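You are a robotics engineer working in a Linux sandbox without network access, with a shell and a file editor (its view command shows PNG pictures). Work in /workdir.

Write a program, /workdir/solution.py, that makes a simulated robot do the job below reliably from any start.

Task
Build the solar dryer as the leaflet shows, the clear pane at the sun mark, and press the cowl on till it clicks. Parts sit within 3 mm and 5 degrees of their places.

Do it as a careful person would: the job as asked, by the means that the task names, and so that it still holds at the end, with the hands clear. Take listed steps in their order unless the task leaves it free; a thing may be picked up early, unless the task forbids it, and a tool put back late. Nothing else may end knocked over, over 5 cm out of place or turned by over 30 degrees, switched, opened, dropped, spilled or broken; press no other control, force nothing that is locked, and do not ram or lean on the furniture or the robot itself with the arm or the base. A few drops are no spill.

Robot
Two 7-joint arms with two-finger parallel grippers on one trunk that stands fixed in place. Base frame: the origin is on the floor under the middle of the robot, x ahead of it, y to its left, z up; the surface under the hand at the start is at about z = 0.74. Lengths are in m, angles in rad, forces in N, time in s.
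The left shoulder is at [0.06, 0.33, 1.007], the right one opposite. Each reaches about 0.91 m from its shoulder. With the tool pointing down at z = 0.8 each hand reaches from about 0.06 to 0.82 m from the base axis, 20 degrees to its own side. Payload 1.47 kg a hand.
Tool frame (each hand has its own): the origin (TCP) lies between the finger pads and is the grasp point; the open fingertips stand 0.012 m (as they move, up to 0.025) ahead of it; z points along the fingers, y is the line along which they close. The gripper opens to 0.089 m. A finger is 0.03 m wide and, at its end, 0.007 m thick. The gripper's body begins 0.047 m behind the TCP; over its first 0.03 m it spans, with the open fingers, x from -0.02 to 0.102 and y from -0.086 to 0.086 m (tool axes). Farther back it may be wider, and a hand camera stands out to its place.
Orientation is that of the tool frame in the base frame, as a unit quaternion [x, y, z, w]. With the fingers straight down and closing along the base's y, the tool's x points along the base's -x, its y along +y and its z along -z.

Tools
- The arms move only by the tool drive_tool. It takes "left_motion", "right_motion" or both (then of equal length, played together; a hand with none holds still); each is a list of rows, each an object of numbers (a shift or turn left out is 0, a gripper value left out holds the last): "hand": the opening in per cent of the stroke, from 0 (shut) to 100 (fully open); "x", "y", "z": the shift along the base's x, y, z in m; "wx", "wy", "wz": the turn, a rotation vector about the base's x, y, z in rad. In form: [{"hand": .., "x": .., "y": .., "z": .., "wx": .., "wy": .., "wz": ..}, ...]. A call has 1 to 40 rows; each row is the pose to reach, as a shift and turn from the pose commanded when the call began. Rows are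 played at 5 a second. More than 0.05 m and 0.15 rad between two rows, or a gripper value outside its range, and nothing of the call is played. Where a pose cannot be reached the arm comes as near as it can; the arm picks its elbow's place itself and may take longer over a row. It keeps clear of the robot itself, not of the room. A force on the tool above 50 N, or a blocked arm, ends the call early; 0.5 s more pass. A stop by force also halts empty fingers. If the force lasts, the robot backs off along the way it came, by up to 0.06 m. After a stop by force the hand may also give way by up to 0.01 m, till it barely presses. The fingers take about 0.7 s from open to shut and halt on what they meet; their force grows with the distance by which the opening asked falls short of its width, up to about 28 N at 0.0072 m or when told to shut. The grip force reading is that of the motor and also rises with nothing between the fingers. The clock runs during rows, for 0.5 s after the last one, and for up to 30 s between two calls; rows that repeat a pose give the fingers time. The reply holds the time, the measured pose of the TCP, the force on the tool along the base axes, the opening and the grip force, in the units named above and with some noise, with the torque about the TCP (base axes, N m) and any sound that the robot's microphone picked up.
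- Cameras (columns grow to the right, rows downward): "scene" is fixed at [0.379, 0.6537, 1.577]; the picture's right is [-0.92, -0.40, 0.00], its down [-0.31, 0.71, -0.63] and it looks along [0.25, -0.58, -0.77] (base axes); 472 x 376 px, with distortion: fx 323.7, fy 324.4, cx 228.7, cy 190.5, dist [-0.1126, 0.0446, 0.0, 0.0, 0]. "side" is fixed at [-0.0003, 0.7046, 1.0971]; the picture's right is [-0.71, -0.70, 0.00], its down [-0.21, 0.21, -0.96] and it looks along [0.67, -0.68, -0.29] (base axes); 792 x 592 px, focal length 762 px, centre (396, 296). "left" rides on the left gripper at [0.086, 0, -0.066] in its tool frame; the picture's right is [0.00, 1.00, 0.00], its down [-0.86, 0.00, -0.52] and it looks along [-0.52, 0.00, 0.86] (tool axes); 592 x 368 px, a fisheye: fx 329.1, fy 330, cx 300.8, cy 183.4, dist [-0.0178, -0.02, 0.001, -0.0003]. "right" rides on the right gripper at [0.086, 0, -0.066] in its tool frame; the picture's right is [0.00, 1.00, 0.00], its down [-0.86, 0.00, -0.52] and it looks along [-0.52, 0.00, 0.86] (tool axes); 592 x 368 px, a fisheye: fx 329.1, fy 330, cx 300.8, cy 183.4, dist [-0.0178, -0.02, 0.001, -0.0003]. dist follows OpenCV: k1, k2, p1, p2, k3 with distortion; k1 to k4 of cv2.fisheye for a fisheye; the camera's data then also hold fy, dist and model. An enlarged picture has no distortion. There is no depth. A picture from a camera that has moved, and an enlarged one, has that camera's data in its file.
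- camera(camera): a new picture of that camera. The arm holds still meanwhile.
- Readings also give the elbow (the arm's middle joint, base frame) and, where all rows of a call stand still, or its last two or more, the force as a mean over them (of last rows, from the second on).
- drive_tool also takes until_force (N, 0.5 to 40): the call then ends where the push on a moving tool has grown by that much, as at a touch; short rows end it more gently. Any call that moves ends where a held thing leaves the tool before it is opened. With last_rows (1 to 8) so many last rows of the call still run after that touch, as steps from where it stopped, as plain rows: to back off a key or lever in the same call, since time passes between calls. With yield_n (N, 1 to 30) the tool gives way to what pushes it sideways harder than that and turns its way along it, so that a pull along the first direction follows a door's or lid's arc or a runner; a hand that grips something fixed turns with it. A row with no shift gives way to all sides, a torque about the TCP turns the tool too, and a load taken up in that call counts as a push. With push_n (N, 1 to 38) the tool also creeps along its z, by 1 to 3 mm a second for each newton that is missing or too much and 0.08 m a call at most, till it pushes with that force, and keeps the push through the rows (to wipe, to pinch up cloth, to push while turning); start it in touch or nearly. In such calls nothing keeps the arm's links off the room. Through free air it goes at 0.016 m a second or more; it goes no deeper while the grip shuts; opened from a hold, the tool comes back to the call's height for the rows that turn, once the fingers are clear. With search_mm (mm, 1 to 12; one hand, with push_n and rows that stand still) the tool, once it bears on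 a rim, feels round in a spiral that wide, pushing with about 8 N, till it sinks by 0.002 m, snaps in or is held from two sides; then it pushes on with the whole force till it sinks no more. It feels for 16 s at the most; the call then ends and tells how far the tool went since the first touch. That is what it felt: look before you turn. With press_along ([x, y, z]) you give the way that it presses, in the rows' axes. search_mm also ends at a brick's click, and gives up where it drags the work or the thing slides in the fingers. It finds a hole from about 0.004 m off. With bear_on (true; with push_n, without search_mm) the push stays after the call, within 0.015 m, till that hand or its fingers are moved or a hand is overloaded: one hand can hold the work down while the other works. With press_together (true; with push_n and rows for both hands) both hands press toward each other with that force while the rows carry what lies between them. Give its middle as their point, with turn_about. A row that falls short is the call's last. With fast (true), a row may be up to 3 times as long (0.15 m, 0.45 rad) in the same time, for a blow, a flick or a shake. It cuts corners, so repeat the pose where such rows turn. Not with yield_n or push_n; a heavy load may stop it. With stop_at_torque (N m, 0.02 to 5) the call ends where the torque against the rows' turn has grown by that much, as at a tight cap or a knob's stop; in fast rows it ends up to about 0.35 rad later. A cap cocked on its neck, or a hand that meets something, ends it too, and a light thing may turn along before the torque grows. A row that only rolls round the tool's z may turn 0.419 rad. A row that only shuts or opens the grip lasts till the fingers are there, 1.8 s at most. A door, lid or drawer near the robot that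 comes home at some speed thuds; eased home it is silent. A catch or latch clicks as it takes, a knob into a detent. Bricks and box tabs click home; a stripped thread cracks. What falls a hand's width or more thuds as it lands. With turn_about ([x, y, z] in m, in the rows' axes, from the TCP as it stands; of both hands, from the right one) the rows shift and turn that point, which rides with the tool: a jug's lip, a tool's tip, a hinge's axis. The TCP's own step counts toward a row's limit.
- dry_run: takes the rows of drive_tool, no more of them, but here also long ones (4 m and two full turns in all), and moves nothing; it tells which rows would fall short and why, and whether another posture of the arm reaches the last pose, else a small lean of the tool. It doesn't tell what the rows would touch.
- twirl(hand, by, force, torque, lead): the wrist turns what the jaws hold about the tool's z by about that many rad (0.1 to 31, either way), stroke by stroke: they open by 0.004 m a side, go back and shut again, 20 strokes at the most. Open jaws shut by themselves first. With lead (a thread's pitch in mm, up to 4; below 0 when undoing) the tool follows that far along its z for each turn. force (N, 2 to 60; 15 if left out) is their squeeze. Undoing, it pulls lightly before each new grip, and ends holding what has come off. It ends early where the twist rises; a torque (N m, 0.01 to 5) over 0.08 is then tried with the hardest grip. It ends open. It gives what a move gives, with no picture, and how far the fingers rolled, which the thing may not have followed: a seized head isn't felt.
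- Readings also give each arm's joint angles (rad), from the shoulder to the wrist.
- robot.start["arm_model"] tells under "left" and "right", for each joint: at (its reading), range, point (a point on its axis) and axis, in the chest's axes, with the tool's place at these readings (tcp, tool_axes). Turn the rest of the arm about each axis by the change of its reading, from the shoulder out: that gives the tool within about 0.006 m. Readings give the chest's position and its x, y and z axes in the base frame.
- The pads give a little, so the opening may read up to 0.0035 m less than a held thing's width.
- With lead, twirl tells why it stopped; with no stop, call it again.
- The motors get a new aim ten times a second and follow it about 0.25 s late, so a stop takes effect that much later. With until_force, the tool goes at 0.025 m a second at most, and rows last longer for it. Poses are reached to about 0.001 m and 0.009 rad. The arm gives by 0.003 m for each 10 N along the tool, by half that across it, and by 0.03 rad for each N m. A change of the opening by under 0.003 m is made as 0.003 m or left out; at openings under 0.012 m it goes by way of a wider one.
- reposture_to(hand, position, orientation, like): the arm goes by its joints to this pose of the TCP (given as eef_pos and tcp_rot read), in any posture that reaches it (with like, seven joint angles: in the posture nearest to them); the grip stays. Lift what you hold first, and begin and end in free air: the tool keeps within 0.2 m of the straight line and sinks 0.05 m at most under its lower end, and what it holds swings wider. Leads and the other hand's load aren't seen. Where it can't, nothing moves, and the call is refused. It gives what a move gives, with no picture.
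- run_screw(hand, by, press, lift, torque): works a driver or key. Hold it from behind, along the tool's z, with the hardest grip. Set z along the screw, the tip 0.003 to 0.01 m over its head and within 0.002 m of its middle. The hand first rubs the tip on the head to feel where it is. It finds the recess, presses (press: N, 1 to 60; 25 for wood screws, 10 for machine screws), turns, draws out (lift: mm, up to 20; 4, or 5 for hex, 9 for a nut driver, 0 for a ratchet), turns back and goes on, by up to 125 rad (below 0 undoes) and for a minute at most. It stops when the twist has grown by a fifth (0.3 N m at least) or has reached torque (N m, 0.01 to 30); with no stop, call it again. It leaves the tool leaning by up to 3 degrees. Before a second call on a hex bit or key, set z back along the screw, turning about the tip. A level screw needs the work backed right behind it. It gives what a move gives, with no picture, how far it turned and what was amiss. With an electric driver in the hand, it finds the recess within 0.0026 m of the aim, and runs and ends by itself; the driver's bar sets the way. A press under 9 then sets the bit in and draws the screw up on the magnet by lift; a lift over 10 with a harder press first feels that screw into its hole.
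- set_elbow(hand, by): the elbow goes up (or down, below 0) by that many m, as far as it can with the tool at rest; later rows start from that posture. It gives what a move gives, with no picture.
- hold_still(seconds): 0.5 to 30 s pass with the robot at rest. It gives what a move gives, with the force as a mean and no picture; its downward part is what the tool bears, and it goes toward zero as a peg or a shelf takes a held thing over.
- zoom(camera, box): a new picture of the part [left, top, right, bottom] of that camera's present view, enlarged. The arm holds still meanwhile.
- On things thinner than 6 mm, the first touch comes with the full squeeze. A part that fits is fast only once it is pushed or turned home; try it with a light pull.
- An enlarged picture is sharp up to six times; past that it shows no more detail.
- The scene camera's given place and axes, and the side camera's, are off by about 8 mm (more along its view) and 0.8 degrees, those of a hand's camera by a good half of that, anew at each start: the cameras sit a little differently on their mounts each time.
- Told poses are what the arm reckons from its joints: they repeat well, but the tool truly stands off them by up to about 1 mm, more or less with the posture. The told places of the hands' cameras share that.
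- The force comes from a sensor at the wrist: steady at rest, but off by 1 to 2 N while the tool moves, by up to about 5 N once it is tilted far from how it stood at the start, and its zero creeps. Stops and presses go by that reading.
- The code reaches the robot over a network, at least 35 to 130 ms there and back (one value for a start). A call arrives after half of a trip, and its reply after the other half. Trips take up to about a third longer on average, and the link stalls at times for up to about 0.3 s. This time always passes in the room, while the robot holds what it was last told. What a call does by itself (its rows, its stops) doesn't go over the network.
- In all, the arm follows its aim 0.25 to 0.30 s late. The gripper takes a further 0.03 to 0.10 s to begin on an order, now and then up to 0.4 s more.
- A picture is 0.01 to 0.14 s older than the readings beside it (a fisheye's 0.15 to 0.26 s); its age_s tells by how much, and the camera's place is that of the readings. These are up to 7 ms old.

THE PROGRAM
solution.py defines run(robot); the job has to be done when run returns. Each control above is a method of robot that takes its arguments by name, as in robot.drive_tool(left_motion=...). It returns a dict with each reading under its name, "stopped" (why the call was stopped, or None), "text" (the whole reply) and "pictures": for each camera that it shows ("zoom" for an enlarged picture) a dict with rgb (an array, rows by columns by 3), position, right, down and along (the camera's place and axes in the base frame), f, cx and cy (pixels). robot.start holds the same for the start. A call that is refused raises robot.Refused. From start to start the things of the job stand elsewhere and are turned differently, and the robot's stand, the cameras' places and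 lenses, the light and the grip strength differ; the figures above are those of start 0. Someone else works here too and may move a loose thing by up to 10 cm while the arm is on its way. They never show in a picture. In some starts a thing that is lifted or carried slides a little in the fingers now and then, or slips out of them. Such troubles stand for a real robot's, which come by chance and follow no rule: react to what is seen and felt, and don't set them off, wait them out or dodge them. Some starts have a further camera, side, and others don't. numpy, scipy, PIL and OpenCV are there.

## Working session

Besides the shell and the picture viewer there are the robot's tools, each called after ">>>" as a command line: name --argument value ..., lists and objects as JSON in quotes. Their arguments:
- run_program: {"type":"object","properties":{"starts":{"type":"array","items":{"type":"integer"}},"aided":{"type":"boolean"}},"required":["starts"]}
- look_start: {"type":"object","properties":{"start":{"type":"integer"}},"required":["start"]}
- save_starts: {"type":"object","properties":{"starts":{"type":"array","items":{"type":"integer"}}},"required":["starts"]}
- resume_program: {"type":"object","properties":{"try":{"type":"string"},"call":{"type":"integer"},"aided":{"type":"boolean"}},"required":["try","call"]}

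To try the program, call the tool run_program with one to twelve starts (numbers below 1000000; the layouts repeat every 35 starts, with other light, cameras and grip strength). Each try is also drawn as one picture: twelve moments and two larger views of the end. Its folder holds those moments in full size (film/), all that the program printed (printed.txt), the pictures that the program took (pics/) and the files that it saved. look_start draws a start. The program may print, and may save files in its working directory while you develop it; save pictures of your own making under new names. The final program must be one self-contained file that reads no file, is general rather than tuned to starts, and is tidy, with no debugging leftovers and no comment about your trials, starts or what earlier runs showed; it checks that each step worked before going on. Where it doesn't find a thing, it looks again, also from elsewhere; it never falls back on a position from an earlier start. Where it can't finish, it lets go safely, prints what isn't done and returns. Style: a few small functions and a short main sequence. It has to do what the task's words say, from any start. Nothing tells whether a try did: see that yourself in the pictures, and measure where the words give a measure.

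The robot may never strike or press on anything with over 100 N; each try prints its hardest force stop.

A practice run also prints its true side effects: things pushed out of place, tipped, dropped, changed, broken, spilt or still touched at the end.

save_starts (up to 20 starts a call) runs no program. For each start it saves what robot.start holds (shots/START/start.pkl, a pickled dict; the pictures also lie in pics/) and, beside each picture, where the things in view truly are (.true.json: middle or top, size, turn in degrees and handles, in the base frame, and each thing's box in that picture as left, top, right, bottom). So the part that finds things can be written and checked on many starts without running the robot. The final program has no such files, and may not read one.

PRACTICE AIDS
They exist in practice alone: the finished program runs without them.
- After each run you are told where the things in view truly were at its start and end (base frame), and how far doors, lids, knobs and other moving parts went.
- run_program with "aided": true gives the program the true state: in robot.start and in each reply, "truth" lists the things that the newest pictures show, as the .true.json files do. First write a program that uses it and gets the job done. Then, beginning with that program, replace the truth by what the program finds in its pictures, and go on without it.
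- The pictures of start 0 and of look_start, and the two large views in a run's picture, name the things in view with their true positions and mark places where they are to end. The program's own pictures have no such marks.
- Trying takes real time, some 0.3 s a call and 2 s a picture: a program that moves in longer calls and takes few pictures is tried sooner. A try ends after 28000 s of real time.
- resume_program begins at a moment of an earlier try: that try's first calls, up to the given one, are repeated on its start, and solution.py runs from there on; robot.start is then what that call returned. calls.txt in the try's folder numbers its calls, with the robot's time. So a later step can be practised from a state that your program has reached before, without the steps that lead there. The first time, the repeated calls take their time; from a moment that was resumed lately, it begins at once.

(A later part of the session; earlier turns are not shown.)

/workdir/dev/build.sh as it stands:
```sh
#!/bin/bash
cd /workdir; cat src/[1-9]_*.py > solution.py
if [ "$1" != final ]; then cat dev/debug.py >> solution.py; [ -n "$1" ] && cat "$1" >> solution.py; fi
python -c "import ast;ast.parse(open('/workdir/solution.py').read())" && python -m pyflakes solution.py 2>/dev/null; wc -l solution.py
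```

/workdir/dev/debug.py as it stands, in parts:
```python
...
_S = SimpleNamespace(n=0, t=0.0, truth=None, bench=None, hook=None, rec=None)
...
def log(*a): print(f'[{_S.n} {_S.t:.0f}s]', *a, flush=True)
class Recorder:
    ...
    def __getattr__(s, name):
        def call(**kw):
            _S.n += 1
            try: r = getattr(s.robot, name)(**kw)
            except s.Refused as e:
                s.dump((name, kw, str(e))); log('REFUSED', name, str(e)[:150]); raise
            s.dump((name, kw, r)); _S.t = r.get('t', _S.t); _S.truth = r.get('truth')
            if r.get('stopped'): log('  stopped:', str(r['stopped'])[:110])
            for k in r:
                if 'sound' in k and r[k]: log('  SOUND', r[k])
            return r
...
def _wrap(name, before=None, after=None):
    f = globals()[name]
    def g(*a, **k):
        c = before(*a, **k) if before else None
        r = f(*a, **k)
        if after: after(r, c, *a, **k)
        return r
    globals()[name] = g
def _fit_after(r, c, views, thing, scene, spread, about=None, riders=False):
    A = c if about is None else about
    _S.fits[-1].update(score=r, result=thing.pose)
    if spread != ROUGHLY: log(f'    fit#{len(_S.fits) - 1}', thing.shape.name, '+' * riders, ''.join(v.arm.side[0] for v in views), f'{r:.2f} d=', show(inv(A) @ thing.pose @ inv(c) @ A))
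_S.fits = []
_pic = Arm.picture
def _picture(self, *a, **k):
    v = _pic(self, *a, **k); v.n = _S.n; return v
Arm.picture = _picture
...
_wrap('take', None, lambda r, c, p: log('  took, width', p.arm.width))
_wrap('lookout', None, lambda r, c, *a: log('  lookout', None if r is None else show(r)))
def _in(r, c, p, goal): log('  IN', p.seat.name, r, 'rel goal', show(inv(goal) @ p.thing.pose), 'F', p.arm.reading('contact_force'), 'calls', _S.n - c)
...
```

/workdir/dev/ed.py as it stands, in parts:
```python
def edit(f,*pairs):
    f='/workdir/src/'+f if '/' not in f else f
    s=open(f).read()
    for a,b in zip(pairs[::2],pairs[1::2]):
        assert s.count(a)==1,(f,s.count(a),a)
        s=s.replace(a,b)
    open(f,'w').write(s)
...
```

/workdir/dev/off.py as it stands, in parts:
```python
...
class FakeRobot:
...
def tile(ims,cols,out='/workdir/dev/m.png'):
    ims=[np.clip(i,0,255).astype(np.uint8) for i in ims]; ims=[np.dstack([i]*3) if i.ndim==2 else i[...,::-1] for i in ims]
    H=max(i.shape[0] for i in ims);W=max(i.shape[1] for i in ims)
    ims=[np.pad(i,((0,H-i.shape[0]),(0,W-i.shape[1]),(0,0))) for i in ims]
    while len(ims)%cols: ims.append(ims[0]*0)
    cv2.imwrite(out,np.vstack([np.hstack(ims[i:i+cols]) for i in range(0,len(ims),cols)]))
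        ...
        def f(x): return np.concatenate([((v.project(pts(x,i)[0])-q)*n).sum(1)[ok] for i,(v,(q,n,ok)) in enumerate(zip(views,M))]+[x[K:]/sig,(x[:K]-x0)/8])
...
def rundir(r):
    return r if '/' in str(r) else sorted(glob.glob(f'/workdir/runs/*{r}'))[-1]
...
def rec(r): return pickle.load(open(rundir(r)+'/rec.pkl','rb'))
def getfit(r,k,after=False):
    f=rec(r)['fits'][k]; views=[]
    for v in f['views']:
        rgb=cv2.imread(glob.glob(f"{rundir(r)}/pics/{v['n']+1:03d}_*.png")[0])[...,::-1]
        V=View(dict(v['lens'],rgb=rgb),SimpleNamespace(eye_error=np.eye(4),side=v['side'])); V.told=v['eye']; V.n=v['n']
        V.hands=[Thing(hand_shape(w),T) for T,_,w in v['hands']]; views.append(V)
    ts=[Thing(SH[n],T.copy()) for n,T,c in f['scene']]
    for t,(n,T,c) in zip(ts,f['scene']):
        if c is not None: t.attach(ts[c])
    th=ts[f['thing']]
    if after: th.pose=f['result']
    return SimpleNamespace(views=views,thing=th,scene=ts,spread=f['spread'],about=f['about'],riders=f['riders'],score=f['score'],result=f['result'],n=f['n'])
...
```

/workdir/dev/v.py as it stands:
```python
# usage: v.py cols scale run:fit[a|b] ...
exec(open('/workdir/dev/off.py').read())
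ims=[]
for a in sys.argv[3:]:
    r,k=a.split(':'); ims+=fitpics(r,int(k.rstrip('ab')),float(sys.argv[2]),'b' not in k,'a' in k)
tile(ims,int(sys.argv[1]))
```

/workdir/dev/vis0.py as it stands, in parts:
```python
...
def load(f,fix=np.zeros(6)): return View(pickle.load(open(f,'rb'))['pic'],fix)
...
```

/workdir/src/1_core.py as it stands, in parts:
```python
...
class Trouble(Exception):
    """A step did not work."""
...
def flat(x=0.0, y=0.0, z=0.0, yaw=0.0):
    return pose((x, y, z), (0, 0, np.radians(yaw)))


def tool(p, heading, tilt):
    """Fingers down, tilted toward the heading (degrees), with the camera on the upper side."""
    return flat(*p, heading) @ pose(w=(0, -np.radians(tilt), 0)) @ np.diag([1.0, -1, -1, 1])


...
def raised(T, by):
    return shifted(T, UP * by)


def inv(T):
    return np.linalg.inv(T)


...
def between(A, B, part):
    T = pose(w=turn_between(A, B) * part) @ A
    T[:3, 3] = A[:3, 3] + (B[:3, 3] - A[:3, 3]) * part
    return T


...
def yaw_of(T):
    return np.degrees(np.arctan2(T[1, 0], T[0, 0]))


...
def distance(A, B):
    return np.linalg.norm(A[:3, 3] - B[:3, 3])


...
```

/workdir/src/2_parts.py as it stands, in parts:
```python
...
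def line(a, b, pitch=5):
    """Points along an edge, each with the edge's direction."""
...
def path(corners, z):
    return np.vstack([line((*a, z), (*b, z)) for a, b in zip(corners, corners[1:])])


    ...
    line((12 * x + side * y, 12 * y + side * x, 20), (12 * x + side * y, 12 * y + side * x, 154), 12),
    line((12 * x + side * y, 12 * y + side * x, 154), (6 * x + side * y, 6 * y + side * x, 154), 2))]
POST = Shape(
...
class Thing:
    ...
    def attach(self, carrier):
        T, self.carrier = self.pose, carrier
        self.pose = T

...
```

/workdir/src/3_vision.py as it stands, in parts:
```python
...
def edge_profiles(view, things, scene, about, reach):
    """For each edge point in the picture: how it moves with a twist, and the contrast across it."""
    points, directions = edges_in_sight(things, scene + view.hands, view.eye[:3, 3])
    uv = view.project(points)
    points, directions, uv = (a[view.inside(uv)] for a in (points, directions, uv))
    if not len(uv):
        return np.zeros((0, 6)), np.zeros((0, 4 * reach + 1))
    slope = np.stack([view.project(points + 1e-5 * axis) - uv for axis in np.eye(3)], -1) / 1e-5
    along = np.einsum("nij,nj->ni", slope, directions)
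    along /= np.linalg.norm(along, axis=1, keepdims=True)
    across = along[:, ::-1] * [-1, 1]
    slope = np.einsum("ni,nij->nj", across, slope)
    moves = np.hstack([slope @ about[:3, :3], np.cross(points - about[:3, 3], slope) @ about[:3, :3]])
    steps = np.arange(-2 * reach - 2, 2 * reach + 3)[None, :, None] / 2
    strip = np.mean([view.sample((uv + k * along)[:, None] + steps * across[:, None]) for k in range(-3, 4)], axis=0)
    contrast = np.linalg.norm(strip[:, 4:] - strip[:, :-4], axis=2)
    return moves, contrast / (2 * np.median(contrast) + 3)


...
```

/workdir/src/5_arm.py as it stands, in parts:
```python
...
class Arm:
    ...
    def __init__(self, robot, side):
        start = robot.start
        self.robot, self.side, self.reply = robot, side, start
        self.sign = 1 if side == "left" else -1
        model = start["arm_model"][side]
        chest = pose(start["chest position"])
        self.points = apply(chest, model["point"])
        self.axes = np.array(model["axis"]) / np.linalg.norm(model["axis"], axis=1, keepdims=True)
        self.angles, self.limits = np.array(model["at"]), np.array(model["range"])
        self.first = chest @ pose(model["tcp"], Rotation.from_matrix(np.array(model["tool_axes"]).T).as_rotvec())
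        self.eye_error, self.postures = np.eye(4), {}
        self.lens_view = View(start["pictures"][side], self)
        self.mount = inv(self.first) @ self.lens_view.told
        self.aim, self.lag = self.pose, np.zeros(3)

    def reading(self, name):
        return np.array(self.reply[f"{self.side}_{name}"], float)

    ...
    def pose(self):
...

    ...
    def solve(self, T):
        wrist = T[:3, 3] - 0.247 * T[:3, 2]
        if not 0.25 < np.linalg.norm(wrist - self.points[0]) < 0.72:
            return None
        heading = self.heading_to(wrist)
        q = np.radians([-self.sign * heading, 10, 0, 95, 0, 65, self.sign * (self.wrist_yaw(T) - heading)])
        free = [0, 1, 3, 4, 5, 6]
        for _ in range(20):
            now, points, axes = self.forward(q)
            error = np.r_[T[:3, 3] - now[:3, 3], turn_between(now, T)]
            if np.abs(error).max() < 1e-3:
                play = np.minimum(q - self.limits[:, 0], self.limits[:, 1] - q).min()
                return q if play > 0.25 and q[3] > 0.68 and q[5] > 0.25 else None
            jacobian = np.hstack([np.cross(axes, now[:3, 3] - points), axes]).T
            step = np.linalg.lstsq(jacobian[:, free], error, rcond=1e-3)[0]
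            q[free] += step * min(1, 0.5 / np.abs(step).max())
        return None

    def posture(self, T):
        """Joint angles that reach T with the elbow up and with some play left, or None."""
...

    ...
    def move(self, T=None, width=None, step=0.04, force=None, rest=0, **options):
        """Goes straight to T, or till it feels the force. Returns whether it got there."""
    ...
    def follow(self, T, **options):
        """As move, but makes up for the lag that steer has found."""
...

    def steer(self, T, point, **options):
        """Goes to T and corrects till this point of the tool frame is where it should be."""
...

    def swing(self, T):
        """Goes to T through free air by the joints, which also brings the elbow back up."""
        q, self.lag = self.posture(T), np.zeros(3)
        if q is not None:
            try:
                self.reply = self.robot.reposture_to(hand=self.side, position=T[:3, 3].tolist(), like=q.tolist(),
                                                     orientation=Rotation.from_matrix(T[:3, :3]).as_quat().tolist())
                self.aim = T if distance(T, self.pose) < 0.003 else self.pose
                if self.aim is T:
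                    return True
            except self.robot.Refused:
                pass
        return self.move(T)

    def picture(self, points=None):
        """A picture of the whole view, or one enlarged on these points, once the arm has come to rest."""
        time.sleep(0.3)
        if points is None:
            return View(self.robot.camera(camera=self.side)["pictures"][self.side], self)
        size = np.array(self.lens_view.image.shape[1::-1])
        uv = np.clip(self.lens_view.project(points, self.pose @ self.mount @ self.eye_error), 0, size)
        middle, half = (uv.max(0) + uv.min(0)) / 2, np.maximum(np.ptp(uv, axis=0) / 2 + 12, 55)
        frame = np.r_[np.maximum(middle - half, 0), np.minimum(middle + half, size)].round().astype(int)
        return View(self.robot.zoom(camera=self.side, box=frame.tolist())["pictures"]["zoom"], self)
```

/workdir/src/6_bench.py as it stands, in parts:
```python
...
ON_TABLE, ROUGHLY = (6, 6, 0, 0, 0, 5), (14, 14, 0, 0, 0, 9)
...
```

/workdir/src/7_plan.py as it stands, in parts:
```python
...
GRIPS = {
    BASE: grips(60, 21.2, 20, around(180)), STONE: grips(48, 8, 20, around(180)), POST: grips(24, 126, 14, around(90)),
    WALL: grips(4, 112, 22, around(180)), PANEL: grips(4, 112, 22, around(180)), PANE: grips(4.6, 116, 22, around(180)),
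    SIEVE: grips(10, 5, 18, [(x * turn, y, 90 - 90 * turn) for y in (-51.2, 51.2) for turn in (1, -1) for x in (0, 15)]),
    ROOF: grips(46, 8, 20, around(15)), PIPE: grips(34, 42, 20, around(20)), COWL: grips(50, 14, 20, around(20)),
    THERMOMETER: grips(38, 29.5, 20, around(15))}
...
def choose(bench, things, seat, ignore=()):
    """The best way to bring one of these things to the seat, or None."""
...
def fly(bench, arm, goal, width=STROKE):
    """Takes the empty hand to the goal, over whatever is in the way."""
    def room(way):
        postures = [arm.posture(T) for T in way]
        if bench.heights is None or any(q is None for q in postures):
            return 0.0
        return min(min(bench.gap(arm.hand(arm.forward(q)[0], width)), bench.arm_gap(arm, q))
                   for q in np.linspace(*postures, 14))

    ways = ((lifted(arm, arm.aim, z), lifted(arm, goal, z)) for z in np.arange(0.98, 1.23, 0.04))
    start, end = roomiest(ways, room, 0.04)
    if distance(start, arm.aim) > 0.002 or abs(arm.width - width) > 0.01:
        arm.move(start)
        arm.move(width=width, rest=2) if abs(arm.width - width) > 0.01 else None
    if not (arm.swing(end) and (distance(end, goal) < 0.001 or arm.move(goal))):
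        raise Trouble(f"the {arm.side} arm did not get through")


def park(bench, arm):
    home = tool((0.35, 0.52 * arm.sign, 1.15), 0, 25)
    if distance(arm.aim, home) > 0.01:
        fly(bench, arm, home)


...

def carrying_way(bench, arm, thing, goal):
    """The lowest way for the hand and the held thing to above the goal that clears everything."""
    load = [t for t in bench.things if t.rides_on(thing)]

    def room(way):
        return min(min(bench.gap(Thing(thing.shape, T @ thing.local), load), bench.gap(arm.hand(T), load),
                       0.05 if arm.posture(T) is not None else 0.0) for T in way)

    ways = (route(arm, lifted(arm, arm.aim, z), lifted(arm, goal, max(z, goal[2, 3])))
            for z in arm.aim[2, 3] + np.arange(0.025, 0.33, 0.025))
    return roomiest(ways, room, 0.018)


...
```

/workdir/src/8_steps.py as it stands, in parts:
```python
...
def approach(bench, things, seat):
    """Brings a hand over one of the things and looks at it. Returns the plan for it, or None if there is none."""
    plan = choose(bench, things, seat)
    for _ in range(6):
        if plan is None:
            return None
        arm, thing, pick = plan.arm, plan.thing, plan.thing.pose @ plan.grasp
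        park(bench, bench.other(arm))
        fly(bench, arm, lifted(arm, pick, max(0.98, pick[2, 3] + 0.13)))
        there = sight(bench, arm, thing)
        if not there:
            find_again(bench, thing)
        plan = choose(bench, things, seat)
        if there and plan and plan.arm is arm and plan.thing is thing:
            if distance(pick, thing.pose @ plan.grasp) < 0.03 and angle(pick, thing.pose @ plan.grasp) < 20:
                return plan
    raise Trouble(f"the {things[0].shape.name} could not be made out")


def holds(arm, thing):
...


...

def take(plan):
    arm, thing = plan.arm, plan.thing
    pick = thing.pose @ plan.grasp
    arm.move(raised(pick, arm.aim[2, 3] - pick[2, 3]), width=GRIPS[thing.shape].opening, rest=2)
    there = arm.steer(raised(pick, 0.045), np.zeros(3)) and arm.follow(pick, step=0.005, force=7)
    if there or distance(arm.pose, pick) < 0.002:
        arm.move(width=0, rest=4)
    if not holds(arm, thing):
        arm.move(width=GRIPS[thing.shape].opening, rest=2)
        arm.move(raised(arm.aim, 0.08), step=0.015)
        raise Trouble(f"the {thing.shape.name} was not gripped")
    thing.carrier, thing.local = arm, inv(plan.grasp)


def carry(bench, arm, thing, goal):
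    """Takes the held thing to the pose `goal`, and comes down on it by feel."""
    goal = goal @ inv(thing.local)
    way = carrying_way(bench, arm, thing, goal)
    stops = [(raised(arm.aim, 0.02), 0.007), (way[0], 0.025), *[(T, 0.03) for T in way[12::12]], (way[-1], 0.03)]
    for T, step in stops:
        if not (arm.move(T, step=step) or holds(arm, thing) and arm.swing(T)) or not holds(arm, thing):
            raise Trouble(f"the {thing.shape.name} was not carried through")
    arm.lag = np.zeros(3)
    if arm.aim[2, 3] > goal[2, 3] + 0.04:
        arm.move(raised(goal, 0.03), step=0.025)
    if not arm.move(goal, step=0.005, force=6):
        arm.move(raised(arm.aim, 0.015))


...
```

View /workdir/runs/012_start4/film.png

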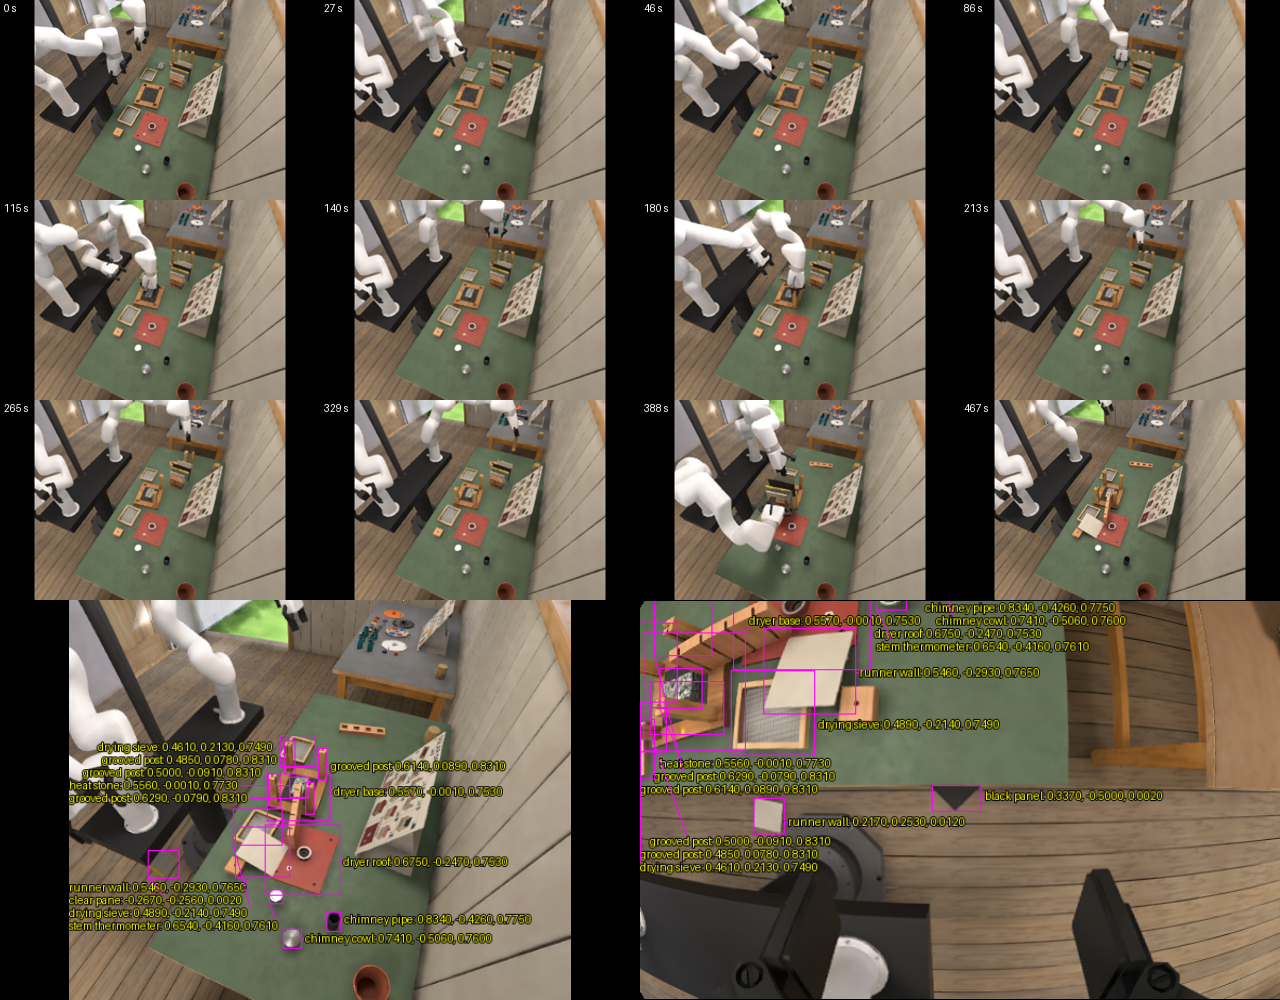

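```bash
cd /workdir && sed -n '38,400p' runs/012_start4/printed.txt | cut -c1-130 | grep -v 'fit#.* base + [lr] ' | sed 's/stopped: stopped in row/st/; s/: the force on the tool changed.*//' | head -150
```

```text
[42 62s] MOUNT stone
[42 62s]   plan stone left cost 0.17 pick [520. 366. 774.] hd -84 tilt 10 put [557.   2. 795.] hd -85
[44 79s]   spot stone 0.39 519.8 364.1 740.0 0.0 0.0 94.9 moved 1
[45 79s]     fit#56 stone + l 0.37 d= -1.1 0.9 -0.0 -0.0 0.0 0.6
[45 79s]   plan stone left cost 0.02 pick [519. 366. 774.] hd -84 tilt 10 put [557.   2. 795.] hd -85
[50 88s]   took, width 0.0479
[50 88s]   way z 0.874 0.874 n 16
[56 98s]   lookout 337.6 -0.3 892.7 180.0 -79.0 -0.0
[60 104s]     fit#57 base + lr 0.55 d= -0.1 0.0 0.0 0.0 -0.0 -0.0
[60 104s]     fit#60 stone  lr 0.52 d= -1.6 -0.2 2.3 -0.2 -0.2 -0.1
[66 114s]   st 5 (left hand)
[66 114s]   IN stone True rel goal 0.2 0.3 -1.3 0.0 0.1 0.1 F [ 0.7 -0.4 -1.7] calls 6
[72 119s]     fit#61 base + lr 0.63 d= 0.1 -0.1 0.0 0.0 0.0 -0.0
[72 119s]     fit#64 stone  lr 0.70 d= -0.2 0.2 0.0 0.2 -0.0 -0.1
[72 119s]   SEATED stone True -0.0 0.5 -1.3 0.2 0.1 0.0
[74 126s] MOUNT post
[74 126s]   plan post left cost 0.26 pick [709. 452. 902.] hd 12 tilt 18 put [629. -74. 902.] hd -85
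[77 130s]   spot stand 0.64 687.5 447.7 740.0 -0.0 0.0 -167.5 moved 0
[78 130s]     fit#67 stand + l 0.46 d= 0.3 0.1 0.0 -0.0 -0.0 -0.1
[78 130s]     fit#68 post  l 0.31 d= 0.0 0.5 -0.0 0.3 0.0 0.2
[78 130s]   plan post left cost 0.21 pick [760. 464. 902.] hd 12 tilt 26 put [628. -72. 903.] hd -85
[80 132s]   spot stand 0.63 688.3 447.9 740.0 0.0 -0.0 12.6 moved 1
[81 132s]     fit#71 stand + l 0.39 d= 1.1 0.3 -0.0 -0.0 -0.0 0.0
[81 132s]     fit#72 post  l 0.27 d= -0.0 0.0 -0.0 0.0 -0.0 0.0
[81 132s]   plan post left cost 0.32 pick [601. 428. 902.] hd 13 tilt 18 put [629. -74. 902.] hd -85
[83 135s]   spot stand 0.45 685.9 447.3 740.0 -0.0 0.0 12.4 moved 1
[84 135s]     fit#75 stand + l 0.38 d= -1.5 -0.4 -0.0 -0.0 -0.0 0.3
[84 135s]     fit#76 post  l 0.34 d= -0.1 0.0 -0.0 -0.0 0.1 0.4
[84 135s]   plan post left cost 0.55 pick [608. 424. 902.] hd 103 tilt 18 put [629. -74. 902.] hd -85
[86 140s]   spot stand 0.52 686.8 447.9 740.0 0.0 -0.0 12.2 moved 1
[87 140s]     fit#79 stand + l 0.32 d= -0.2 0.2 0.0 -0.0 0.0 0.1
[87 140s]     fit#80 post  l 0.36 d= -0.2 -0.4 0.0 -0.1 -0.0 -0.1
[87 140s]   plan post left cost 0.40 pick [608. 425. 902.] hd 103 tilt 18 put [629. -74. 902.] hd -85
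[94 152s]   took, width 0.0241
[94 152s]   way z 1.077 1.048 n 28
[101 167s]   lookout 433.0 -39.8 1008.0 180.0 29.0 180.0
[104 170s]     fit#81 base + lr 0.56 d= 0.4 1.5 0.0 0.0 0.0 -0.1
[104 170s]     fit#84 post  lr 0.73 d= -1.2 0.1 0.1 -0.0 -0.1 0.1
[111 180s]   IN post True rel goal -0.4 0.3 0.6 -0.1 0.0 -0.1 F [-0.4  0.8  5.6] calls 7
[117 186s]     fit#85 base + lr 0.51 d= 0.1 -0.0 0.0 -0.0 0.0 0.0
[117 186s]     fit#88 post  lr 0.72 d= 0.2 0.1 -0.3 0.1 -0.1 0.1
[117 186s]   SEATED post True -0.2 0.4 0.3 -0.1 -0.0 -0.1
[118 190s] MOUNT post
[118 190s]   plan post left cost 0.36 pick [760. 464. 902.] hd 12 tilt 26 put [613.  98. 903.] hd -85
[120 193s]   spot stand 0.64 687.6 447.8 740.0 0.0 -0.0 -167.5 moved 1
[121 193s]     fit#91 stand + l 0.42 d= 0.4 0.3 -0.0 -0.0 0.0 0.0
[121 193s]     fit#92 post  l 0.31 d= -0.0 -0.0 -0.0 0.0 -0.0 -0.0
[121 193s]   plan post left cost 0.59 pick [662. 436. 902.] hd 102 tilt 18 put [613.  96. 902.] hd -85
[123 198s]   spot stand 0.52 686.8 448.0 740.0 0.0 -0.0 -167.6 moved 1
[124 198s]     fit#95 stand + l 0.34 d= -0.4 0.1 0.0 -0.0 0.0 0.0
[124 198s]     fit#96 post  l 0.42 d= 0.0 -0.2 -0.0 0.1 0.0 0.2
[124 198s]   plan post left cost 0.16 pick [709. 453. 902.] hd 13 tilt 18 put [608.  90. 902.] hd 5
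[126 202s]   spot stand 0.53 687.7 448.4 740.0 0.0 -0.0 -167.6 moved 1
[127 202s]     fit#99 stand + l 0.40 d= 0.5 0.5 0.0 0.0 0.0 0.0
[127 202s]     fit#100 post  l 0.35 d= 0.0 -0.0 -0.0 0.0 -0.0 0.0
[127 202s]   plan post left cost 0.18 pick [658. 441. 900.] hd 13 tilt 10 put [614.  87. 901.] hd 95
[129 204s]   spot stand 0.58 687.0 447.7 740.0 0.0 0.0 -167.7 moved 0
[130 204s]     fit#103 stand + l 0.40 d= -0.4 0.1 -0.0 0.0 -0.0 0.2
[130 204s]     fit#104 post  l 0.44 d= 0.3 0.0 -0.0 0.1 -0.1 0.0
[130 204s]   plan post left cost 0.01 pick [709. 452. 902.] hd 13 tilt 18 put [608.  90. 902.] hd 5
[132 206s]   spot stand 0.57 687.4 448.1 740.0 0.0 0.0 -167.6 moved 0
[133 206s]     fit#107 stand + l 0.49 d= 0.4 0.3 0.0 0.0 -0.0 0.0
[133 206s]     fit#108 post  l 0.32 d= -0.0 -0.0 -0.0 0.0 0.0 -0.1
[133 206s]   plan post left cost 0.02 pick [657. 441. 900.] hd 13 tilt 10 put [611.  90. 901.] hd 5
[135 209s]   spot stand 0.56 687.2 448.0 740.0 -0.0 -0.0 -167.7 moved 0
[136 209s]     fit#111 stand + l 0.53 d= 0.1 0.2 0.0 -0.0 0.0 0.2
[136 209s]     fit#112 post  l 0.43 d= -0.0 -0.1 -0.0 -0.0 -0.1 0.0
[136 209s]   plan post left cost 0.02 pick [658. 441. 900.] hd 13 tilt 10 put [611.  90. 901.] hd 5
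[143 219s]   took, width 0.0241
[143 219s]   way z 1.076 1.076 n 16
[149 231s]   lookout 556.8 -112.4 1007.9 -180.0 29.0 -100.0
[152 234s]     fit#113 base + lr 0.47 d= -0.6 1.1 0.0 -0.0 0.0 0.0
[152 234s]     fit#116 post  lr 0.57 d= 0.5 0.1 1.4 -0.2 0.3 0.2
[159 245s]   st 9 (left hand)
[159 245s]   IN post True rel goal -0.8 0.8 0.8 0.2 0.1 -0.1 F [-0.1  0.  -0.2] calls 7
[165 251s]     fit#117 base + lr 0.45 d= -0.6 0.3 0.0 -0.0 0.0 0.2
[165 251s]     fit#120 post  lr 0.51 d= 0.4 -0.3 -0.5 -0.1 0.1 0.3
[165 251s]   SEATED post False -0.4 0.5 0.3 -0.1 0.1 -89.8
the post does not sit right
[166 256s] MOUNT post
[166 256s]   plan post left cost 0.26 pick [760. 464. 902.] hd 12 tilt 26 put [492. -92. 903.] hd 5
[168 259s]   spot stand 0.64 687.4 448.1 740.0 -0.0 -0.0 -167.7 moved 0
[169 259s]     fit#123 stand + l 0.44 d= 0.2 0.3 0.0 -0.0 0.0 0.2
[169 259s]     fit#124 post  l 0.26 d= -0.1 0.0 -0.0 0.1 0.0 0.3
[169 259s]   plan post left cost 0.55 pick [711. 453. 900.] hd 13 tilt 10 put [500. -94. 901.] hd 95
[171 262s]   spot stand 0.65 687.2 447.7 740.0 0.0 -0.0 -167.7 moved 0
[172 262s]     fit#127 stand + l 0.42 d= 0.2 0.1 0.0 -0.0 0.0 0.0
[172 262s]     fit#128 post  l 0.33 d= -0.3 -0.5 -0.0 -0.2 0.1 -0.0
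[172 262s]   plan post left cost 0.01 pick [709. 452. 902.] hd 12 tilt 18 put [494. -92. 902.] hd 5
[179 273s]   took, width 0.0241
[179 273s]   way z 1.102 1.102 n 25
[186 289s]   lookout 566.4 -262.2 926.2 -180.0 -79.0 100.0
[190 292s]     fit#129 base + lr 0.63 d= -0.3 0.0 0.0 -0.0 -0.0 0.0
[190 292s]     fit#132 post  lr 0.62 d= -1.3 -0.1 1.7 0.0 0.1 -0.2
[194 301s]   IN post True rel goal 0.3 -0.1 -0.3 -0.0 -0.1 0.0 F [-0.7  1.7  4.5] calls 4
[200 307s]     fit#133 base + lr 0.56 d= -0.3 0.1 0.0 0.0 0.0 -0.1
[200 307s]     fit#136 post  lr 0.75 d= -0.0 -0.4 0.3 -0.1 0.0 -0.1
[200 307s]   SEATED post True 0.2 -0.5 -0.1 -0.1 -0.1 -0.1
[202 312s] MOUNT post
[202 312s]   plan post left cost 0.31 pick [760. 464. 902.] hd 13 tilt 26 put [476.  77. 903.] hd 5
[204 315s]   spot stand 0.78 687.5 448.1 740.0 -0.0 -0.0 -167.6 moved 1
[205 315s]     fit#139 stand + l 0.41 d= 0.2 0.3 -0.0 -0.0 -0.0 -0.0
[205 315s]     fit#140 post  l 0.34 d= 0.0 0.0 -0.0 0.0 0.0 0.1
[205 315s]   plan post left cost 0.16 pick [760. 464. 902.] hd 13 tilt 26 put [476.  77. 903.] hd 5
[210 325s]   took, width 0.0241
[210 325s]   way z 1.077 1.077 n 21
[216 337s]   lookout 600.5 -99.4 1008.3 180.0 29.0 -60.0
[219 340s]     fit#141 base + lr 0.56 d= 0.1 -0.0 0.0 -0.0 -0.0 0.1
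[219 340s]     fit#144 post  lr 0.70 d= -1.0 0.2 1.6 -0.1 -0.1 -0.1
[226 352s]   st 9 (left hand)
[226 352s]   IN post True rel goal 0.3 0.4 0.1 -0.1 0.1 -0.0 F [ 0.3  0.5 -0.5] calls 7
[232 357s]     fit#145 base + lr 0.54 d= -0.4 -0.3 0.0 -0.0 -0.0 0.1
[232 357s]     fit#148 post  lr 0.76 d= -0.3 0.2 -0.0 0.3 0.1 0.1
[232 357s]   SEATED post True -0.0 0.6 0.0 0.2 0.1 0.1
[233 362s] MOUNT right runner wall
[233 362s]   plan right runner wall left cost 0.17 pick [724. 331. 887.] hd -5 tilt 18 put [559. -85. 904.] hd 5
[235 364s]   spot rack 0.51 721.1 250.9 740.0 0.0 -0.0 -6.3 moved 0
[236 364s]     fit#151 rack + l 0.61 d= -0.4 -0.1 -0.0 -0.0 -0.0 -0.1
[236 364s]     fit#152 runner wall  l 0.73 d= 0.1 0.0 -0.0 0.0 -0.0 -0.0
[236 364s]   plan right runner wall left cost 0.02 pick [724. 331. 887.] hd -5 tilt 18 put [559. -85. 904.] hd 5
[241 373s]   took, width 0.0041
[241 373s]   way z 1.087 1.087 n 19
[246 385s]   lookout 598.5 -254.2 988.9 -180.0 -79.0 100.0
[249 388s]     fit#153 base + lr 0.38 d= 0.3 -0.2 0.0 -0.0 -0.0 -0.0
[249 388s]     fit#156 post  lr 0.01 d= 0.0 0.0 -0.0 -0.0 0.0 -0.0
[249 388s]     fit#157 post  lr 0.05 d= 0.2 -0.1 0.0 0.1 0.1 0.0
[249 388s]     fit#158 runner wall  lr 0.43 d= 1.1 0.3 -4.0 1.3 0.4 0.7
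[250 391s]   st 5 (left hand)
[251 392s]   st 5 (left hand)
[253 395s]   st 4 (left hand)
[254 396s]   st 5 (left hand)
[256 398s]   st 4 (left hand)
[257 400s]   st 5 (left hand)
[259 402s]   st 4 (left hand)
[260 403s]   st 5 (left hand)
[262 406s]   st 4 (left hand)
[263 407s]   st 5 (left hand)
[265 410s]   st 4 (left hand)
[266 411s]   st 4 (left hand)
[268 413s]   st 4 (left hand)
[269 414s]   st 5 (left hand)
[270 415s]   IN right runner wall False rel goal 1.9 4.4 155.8 1.7 -0.8 0.0 F [ 0.   0.1 -6. ] calls 21
[273 416s]     fit#159 base + lr 0.38 d= -1.2 0.4 0.0 -0.0 0.0 0.1
[273 416s]     fit#162 post  lr 0.03 d= 0.1 -0.0 -0.0 -0.0 0.0 -0.0
[273 416s]     fit#163 post  lr 0.06 d= -0.3 -0.2 0.0 0.1 -0.1 0.0
[273 416s]     fit#164 runner wall  lr 0.43 d= 0.9 -0.3 -1.5 0.0 -0.8 -0.4
[274 419s]   st 4 (left hand)
[275 421s]   st 5 (left hand)
[277 423s]   st 5 (left hand)
[278 425s]   st 5 (left hand)
```

```bash
cd /workdir && cat > dev/c.py <<'E'
# usage: c.py run from to : calls with readings
import pickle,glob,sys,numpy as np
np.set_printoptions(precision=1,suppress=True,linewidth=200)
d=pickle.load(open(sorted(glob.glob(f'/workdir/runs/*{sys.argv[1]}'))[-1]+'/rec.pkl','rb'))['calls']
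for i in range(int(sys.argv[2]),min(len(d),int(sys.argv[3])+1)):
    n,k,r=d[i]
    if isinstance(r,str) or 't' not in r: print(i,n,k.get('camera',''),r if isinstance(r,str) else ''); continue
    s=k.get('hand') or ('left' if 'left_motion' in k else 'right'); rows=k.get(s+'_motion')
    c=''
    if rows: e=rows[-1]; c=f"{len(rows)}r d={np.array([e.get(a,0) for a in 'xyz'])*1000} w={np.degrees([e.get(a,0) for a in('wx','wy','wz')])} "+(f"h={e['hand']:.0f} " if 'hand' in e else '')+' '.join(f'{a}={b}' for a,b in k.items() if 'motion' not in a)
    print(i,f"{r['t']:.0f}s",n[:5],s[0],c,'->',np.array(r[s+'_eef_pos'])*1000,'F',np.array(r[s+'_contact_force']),'T',(np.array(r[s+'_torque'])*100).round(),f"w {r[s+'_width']*1000:.1f}",'STOP' if r['stopped'] else '', r['text'] if len(sys.argv)>4 else '')
E
python dev/c.py 012_start4 237 246; python dev/c.py 012_start4 250 250 t; python dev/v.py 3 0.75 012_start4:68 012_start4:72 012_start4:80 012_start4:56 012_start4:116
```

```text
Traceback (most recent call last):
  File "/workdir/dev/c.py", line 4, in <module>
    d=pickle.load(open(sorted(glob.glob(f'/workdir/runs/*{sys.argv[1]}'))[-1]+'/rec.pkl','rb'))['calls']
                  ~~~~^^^^^^^^^^^^^^^^^^^^^^^^^^^^^^^^^^^^^^^^^^^^^^^^^^^^^^^^^^^^^^^^^^^^^^^^
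FileNotFoundError: [Errno 2] No such file or directory: '/workdir/runs/012_start4/rec.pkl'
Traceback (most recent call last):
  File "/workdir/dev/c.py", line 4, in <module>
    d=pickle.load(open(sorted(glob.glob(f'/workdir/runs/*{sys.argv[1]}'))[-1]+'/rec.pkl','rb'))['calls']
                  ~~~~^^^^^^^^^^^^^^^^^^^^^^^^^^^^^^^^^^^^^^^^^^^^^^^^^^^^^^^^^^^^^^^^^^^^^^^^
FileNotFoundError: [Errno 2] No such file or directory: '/workdir/runs/012_start4/rec.pkl'
Traceback (most recent call last):
  File "/workdir/dev/v.py", line 5, in <module>
    r,k=a.split(':'); ims+=fitpics(r,int(k.rstrip('ab')),float(sys.argv[2]),'b' not in k,'a' in k)
                           ~~~~~~~^^^^^^^^^^^^^^^^^^^^^^^^^^^^^^^^^^^^^^^^^^^^^^^^^^^^^^^^^^^^^^^^
  File "<string>", line 121, in fitpics
  File "<string>", line 109, in getfit
  File "<string>", line 107, in rec
FileNotFoundError: [Errno 2] No such file or directory: '/workdir/runs/012_start4/rec.pkl'
```

View /workdir/dev/m.png

```text
The path /workdir/dev/m.png does not exist. Please provide a valid path.
```

```bash
cd /workdir && ls -la runs/012_start4 runs/011_start4 runs/012_start1 runs/009_start1 | head -60; tail -3 runs/012_start4/printed.txt; ls runs/012_start4/pics | wc -l; ls runs/012_start4/pics | tail -5; tail -12 solution.py; find / -name 'rec.pkl' 2>/dev/null | head
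```

```text
runs/009_start1:
total 20852
drwxr-xr-x  4 agent agent     4096 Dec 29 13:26 .
drwxr-xr-x 22 agent agent     4096 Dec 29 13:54 ..
-rw-r--r--  1 agent agent      773 Jan  1  1970 calls.txt
-rw-r--r--  1 agent agent 19801251 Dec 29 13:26 data.pkl
drwxr-xr-x  2 agent agent     4096 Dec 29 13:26 film
-rw-r--r--  1 agent agent  1515234 Jan  1  1970 film.png
drwxr-xr-x  2 agent agent     4096 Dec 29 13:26 pics
-rw-r--r--  1 agent agent        0 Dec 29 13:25 printed.txt
-rw-r--r--  1 agent agent    10554 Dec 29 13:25 solution.py

runs/011_start4:
total 1564
drwxr-xr-x  4 agent agent    4096 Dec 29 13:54 .
drwxr-xr-x 22 agent agent    4096 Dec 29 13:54 ..
-rw-r--r--  1 agent agent    4081 Jan  1  1970 calls.txt
drwxr-xr-x  2 agent agent    4096 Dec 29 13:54 film
-rw-r--r--  1 agent agent 1502015 Jan  1  1970 film.png
drwxr-xr-x  2 agent agent    4096 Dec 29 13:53 pics
-rw-r--r--  1 agent agent    6191 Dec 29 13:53 printed.txt
-rw-r--r--  1 agent agent   68294 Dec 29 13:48 solution.py

runs/012_start1:
total 1676
drwxr-xr-x  4 agent agent    4096 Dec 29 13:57 .
drwxr-xr-x 22 agent agent    4096 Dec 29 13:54 ..
-rw-r--r--  1 agent agent    1311 Jan  1  1970 calls.txt
drwxr-xr-x  2 agent agent    4096 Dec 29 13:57 film
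-rw-r--r--  1 agent agent 1620705 Jan  1  1970 film.png
drwxr-xr-x  2 agent agent    4096 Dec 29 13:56 pics
-rw-r--r--  1 agent agent    3033 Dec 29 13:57 printed.txt
-rw-r--r--  1 agent agent   69190 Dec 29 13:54 solution.py

runs/012_start4:
total 1616
drwxr-xr-x  4 agent agent    4096 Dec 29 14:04 .
drwxr-xr-x 22 agent agent    4096 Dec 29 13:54 ..
-rw-r--r--  1 agent agent    6595 Jan  1  1970 calls.txt
drwxr-xr-x  2 agent agent    4096 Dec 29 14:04 film
-rw-r--r--  1 agent agent 1533212 Jan  1  1970 film.png
drwxr-xr-x  2 agent agent    4096 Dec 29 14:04 pics
-rw-r--r--  1 agent agent   17335 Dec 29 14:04 printed.txt
-rw-r--r--  1 agent agent   69190 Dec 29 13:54 solution.py
[302 457s]   IN right runner wall False rel goal 0.8 -1.2 110.7 0.8 -1.7 -1.1 F [ 0.7  0.2 -0.2] calls 7
Not finished: the right runner wall did not go in.
[307 467s] END
156
310_zoom.png
332_zoom.json
332_zoom.png
333_zoom.json
333_zoom.png
_wrap('lower_in', lambda *a: _S.n, _in); _wrap('slide_in', lambda *a: _S.n, _in)
_wrap('is_seated', None, lambda r, c, b, p: log('  SEATED', p.seat.name, r, show(inv(p.seat.pose @ p.turn) @ p.thing.pose)))
_wrap('press_cowl', None, lambda r, c, b, p: log('  PRESS', r))
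_wrap('carrying_way', None, lambda r, c, b, arm, t, goal: log(f'  way z {r[0][2, 3]:.3f} {r[-1][2, 3]:.3f} n {len(r)}'))
_run = run
def run(robot):
    rec = Recorder(robot)
    try: _run(rec)
    except Exception: log('EXC', _tb.format_exc()[-900:])
    if not hasattr(robot, 'replay'):
        with open('rec.pkl', 'wb') as f: _pk.dump(dict(calls=rec.items, fits=_S.fits), f)
    log('END')
```

```bash
cd /workdir && python - <<'E'
import sys; sys.path.insert(0,'dev'); from ed import *
edit('dev/debug.py',"""    if not hasattr(robot, 'replay'):
        with open""","""    with open""","v.n = _S.n; return v","_S.pics += 1; v.n = _S.pics; return v","_S.fits = []","_S.fits = []; _S.pics = 0")
edit('dev/off.py','''cv2.imread(glob.glob(f"{rundir(r)}/pics/{v['n']+1:03d}_*.png")[0])''','''cv2.imread(picfiles(r)[v['n']-1])''',"def getfit(","""def picfiles(r): return sorted([f for f in glob.glob(rundir(r)+'/pics/*.png') if '/000_' not in f],key=lambda f:int(f.split('/')[-1].split('_')[0]))
def getfit(""")
E
cat > dev/p.py <<'E'
# usage: p.py run cols scale call...   : raw pictures by call number
exec(open('/workdir/dev/off.py').read())
r=sys.argv[1]; calls=[int(l.split()[0]) for l in open(rundir(r)+'/calls.txt') if l.split()[3] in('camera','zoom')]
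P=picfiles(r); s=float(sys.argv[3]); ims=[]
for c in sys.argv[4:]:
    im=cv2.imread(P[calls.index(int(c))])[...,::-1]; ims.append(cv2.resize(im,None,fx=s,fy=s,interpolation=cv2.INTER_AREA))
tile(ims,int(sys.argv[2]))
E
python dev/p.py 012_start4 3 0.8 78 81 87 45 151 152 
```

```text
(no output)
```

View /workdir/dev/m.png

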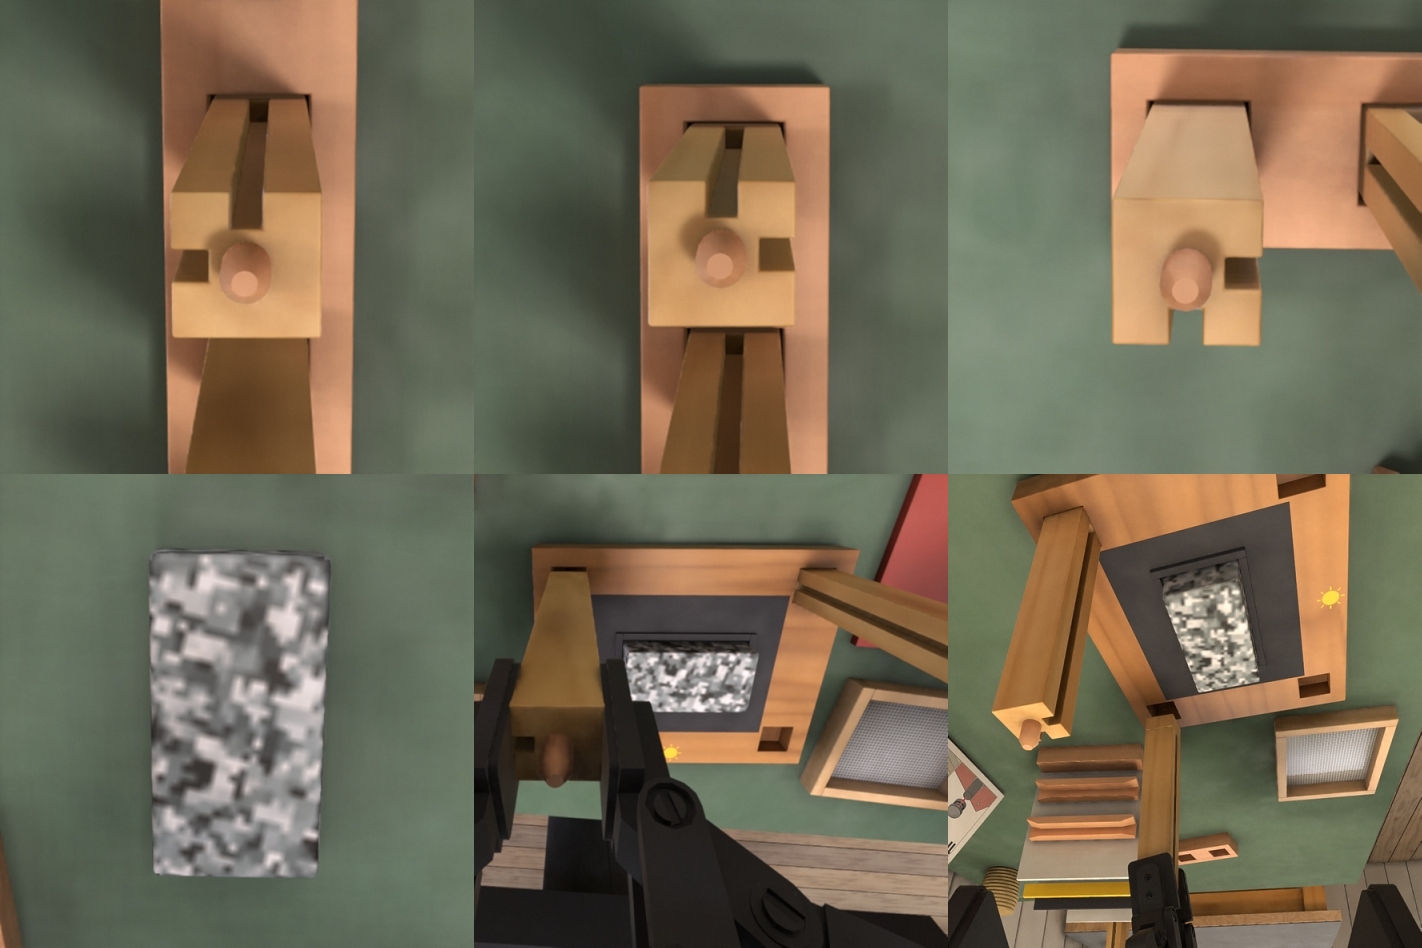

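```bash
cd /workdir && python - <<'E'
import sys; sys.path.insert(0,'dev'); from ed import *
edit('3_vision.py','''    slope = np.einsum("ni,nij->nj", across, slope)
''','''    slope = np.einsum("ni,nij->nj", across, slope)
    unit = np.maximum(1, 0.0004 * np.linalg.norm(slope, axis=1, keepdims=True))
    along, across, slope = along * unit, across * unit, slope / unit
''','''"""For each edge point in the picture: how it moves with a twist, and the contrast across it."""''',
'''"""For each edge point in the picture: how it moves with a twist, and the contrast across it.

    Both are counted in pixels, or in steps of 0.4 mm where the pixels are finer than that."""''')
edit('2_parts.py','''    line((12 * x + side * y, 12 * y + side * x, 154), (6 * x + side * y, 6 * y + side * x, 154), 2))]''',
'''    line((12 * x + side * y, 12 * y + side * x, 154), (6 * x + side * y, 6 * y + side * x, 154), 2),
    line((6 * x + side * y, 6 * y + side * x, 154), (6 * x, 6 * y, 154)))]''')
edit('5_arm.py','''        if not 0.25 < np.linalg.norm(wrist - self.points[0]) < 0.72:''','''        if not 0.25 < np.linalg.norm(wrist - self.points[0]) < 0.72 or wrist[0] + self.sign * wrist[1] < 0.1:''')
between('5_arm.py','    def swing(self, T):','    def picture','''    def swing(self, T):
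        """Goes to T through free air by the joints, which also brings the elbow back up."""
        q, self.lag = self.posture(T), np.zeros(3)
        if q is None:
            return False
        try:
            self.reply = self.robot.reposture_to(hand=self.side, position=T[:3, 3].tolist(), like=q.tolist(),
                                                 orientation=Rotation.from_matrix(T[:3, :3]).as_quat().tolist())
        except self.robot.Refused:
            return False
        self.aim = T if distance(T, self.pose) < 0.003 else self.pose
        return self.aim is T

    @property
    def load(self):
        return -self.reading("contact_force")[2]

''')
between('7_plan.py','    if distance(start, arm.aim) > 0.002 or','def park','''    if distance(start, arm.aim) > 0.002:
        arm.move(start)
    if abs(arm.width - width) > 0.01:
        arm.move(width=width, rest=2)
    there = arm.swing(end) or arm.swing(arm.home) and arm.swing(end) or arm.move(end)
    if not (there and (distance(end, goal) < 0.001 or arm.move(goal))):
        raise Trouble(f"the {arm.side} arm did not get through")


''')
edit('7_plan.py','''    home = tool((0.35, 0.52 * arm.sign, 1.15), 0, 25)
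    if distance(arm.aim, home) > 0.01:
        fly(bench, arm, home)''','''    if distance(arm.aim, arm.home) > 0.01:
        fly(bench, arm, arm.home)''')
edit('5_arm.py','''        self.aim, self.lag = self.pose, np.zeros(3)
''','''        self.aim, self.lag, self.home = self.pose, np.zeros(3), tool((0.35, 0.52 * self.sign, 1.15), 0, 25)
''')
between('8_steps.py','def take(plan):','def carry','''def draw_out(arm, thing, unloaded):
    """Lifts the held part out of its slot. It is set upright first, or the holder would jam on it and come along."""
    waist = thing.pose @ flat(z=0.008)
    for lean in (0, 2, -2, 0):
        upright = flat(*waist[:3, 3], yaw_of(waist)) @ pose(w=(np.radians(lean), 0, 0)) @ flat(z=-0.008)
        arm.move(upright @ inv(thing.local), step=0.003)
        arm.move(raised(arm.aim, 0.021), step=0.003, rest=3)
        if arm.load - unloaded < 1.6:
            return True
        arm.move(raised(arm.aim, -0.021), step=0.003)
    return False


def take(plan):
    """Grips the thing and lifts it a little."""
    arm, thing, holder = plan.arm, plan.thing, plan.thing.carrier
    pick = thing.pose @ plan.grasp
    arm.move(raised(pick, arm.aim[2, 3] - pick[2, 3]), width=GRIPS[thing.shape].opening, rest=2)
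    there = arm.steer(raised(pick, 0.045), np.zeros(3), rest=2)
    unloaded = arm.load
    if there and arm.follow(pick, step=0.005, force=7) or distance(arm.pose, pick) < 0.002:
        arm.move(width=0, rest=4)
    if holds(arm, thing):
        thing.carrier, thing.local = arm, inv(plan.grasp)
        if draw_out(arm, thing, unloaded) if holder else arm.move(raised(arm.aim, 0.02), step=0.005):
            return
        thing.attach(holder)
    arm.move(width=GRIPS[thing.shape].opening, rest=2)
    arm.move(raised(arm.aim, 0.08), step=0.015)
    raise Trouble(f"the {thing.shape.name} was not gripped")


''')
edit('8_steps.py','''    stops = [(raised(arm.aim, 0.02), 0.007), (way[0], 0.025), *[(T, 0.03) for T in way[12::12]], (way[-1], 0.03)]
    for T, step in stops:
        if not (arm.move(T, step=step) or''','''    for T in [*way[:-1:12], way[-1]]:
        if not (arm.move(T, step=0.03) or''',
'''        if there and plan and plan.arm is arm and plan.thing is thing:''','''        if there and plan and plan.arm is arm and plan.thing is thing:''',
'''        plan = choose(bench, things, seat)
        if there''','''        plan = choose(bench, [thing], seat) or choose(bench, things, seat)
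        if there''')
edit('7_plan.py','np.arange(0.025, 0.33, 0.025)','np.arange(0.005, 0.33, 0.025)')
edit('dev/debug.py',"_wrap('lookout'","_wrap('draw_out', None, lambda r, c, arm, t, u: log(f'  drawn {r} load {arm.load - u:.2f}'))\n_wrap('lookout'",
"log('  stopped:', str(r['stopped'])[:110])","'changed by as much' in r['stopped'] or log('  stopped:', str(r['stopped'])[:150])",
"    if spread != ROUGHLY:","    if spread != ROUGHLY and _S.n > 42:")
E
dev/build.sh
```

```text
1504 solution.py
```

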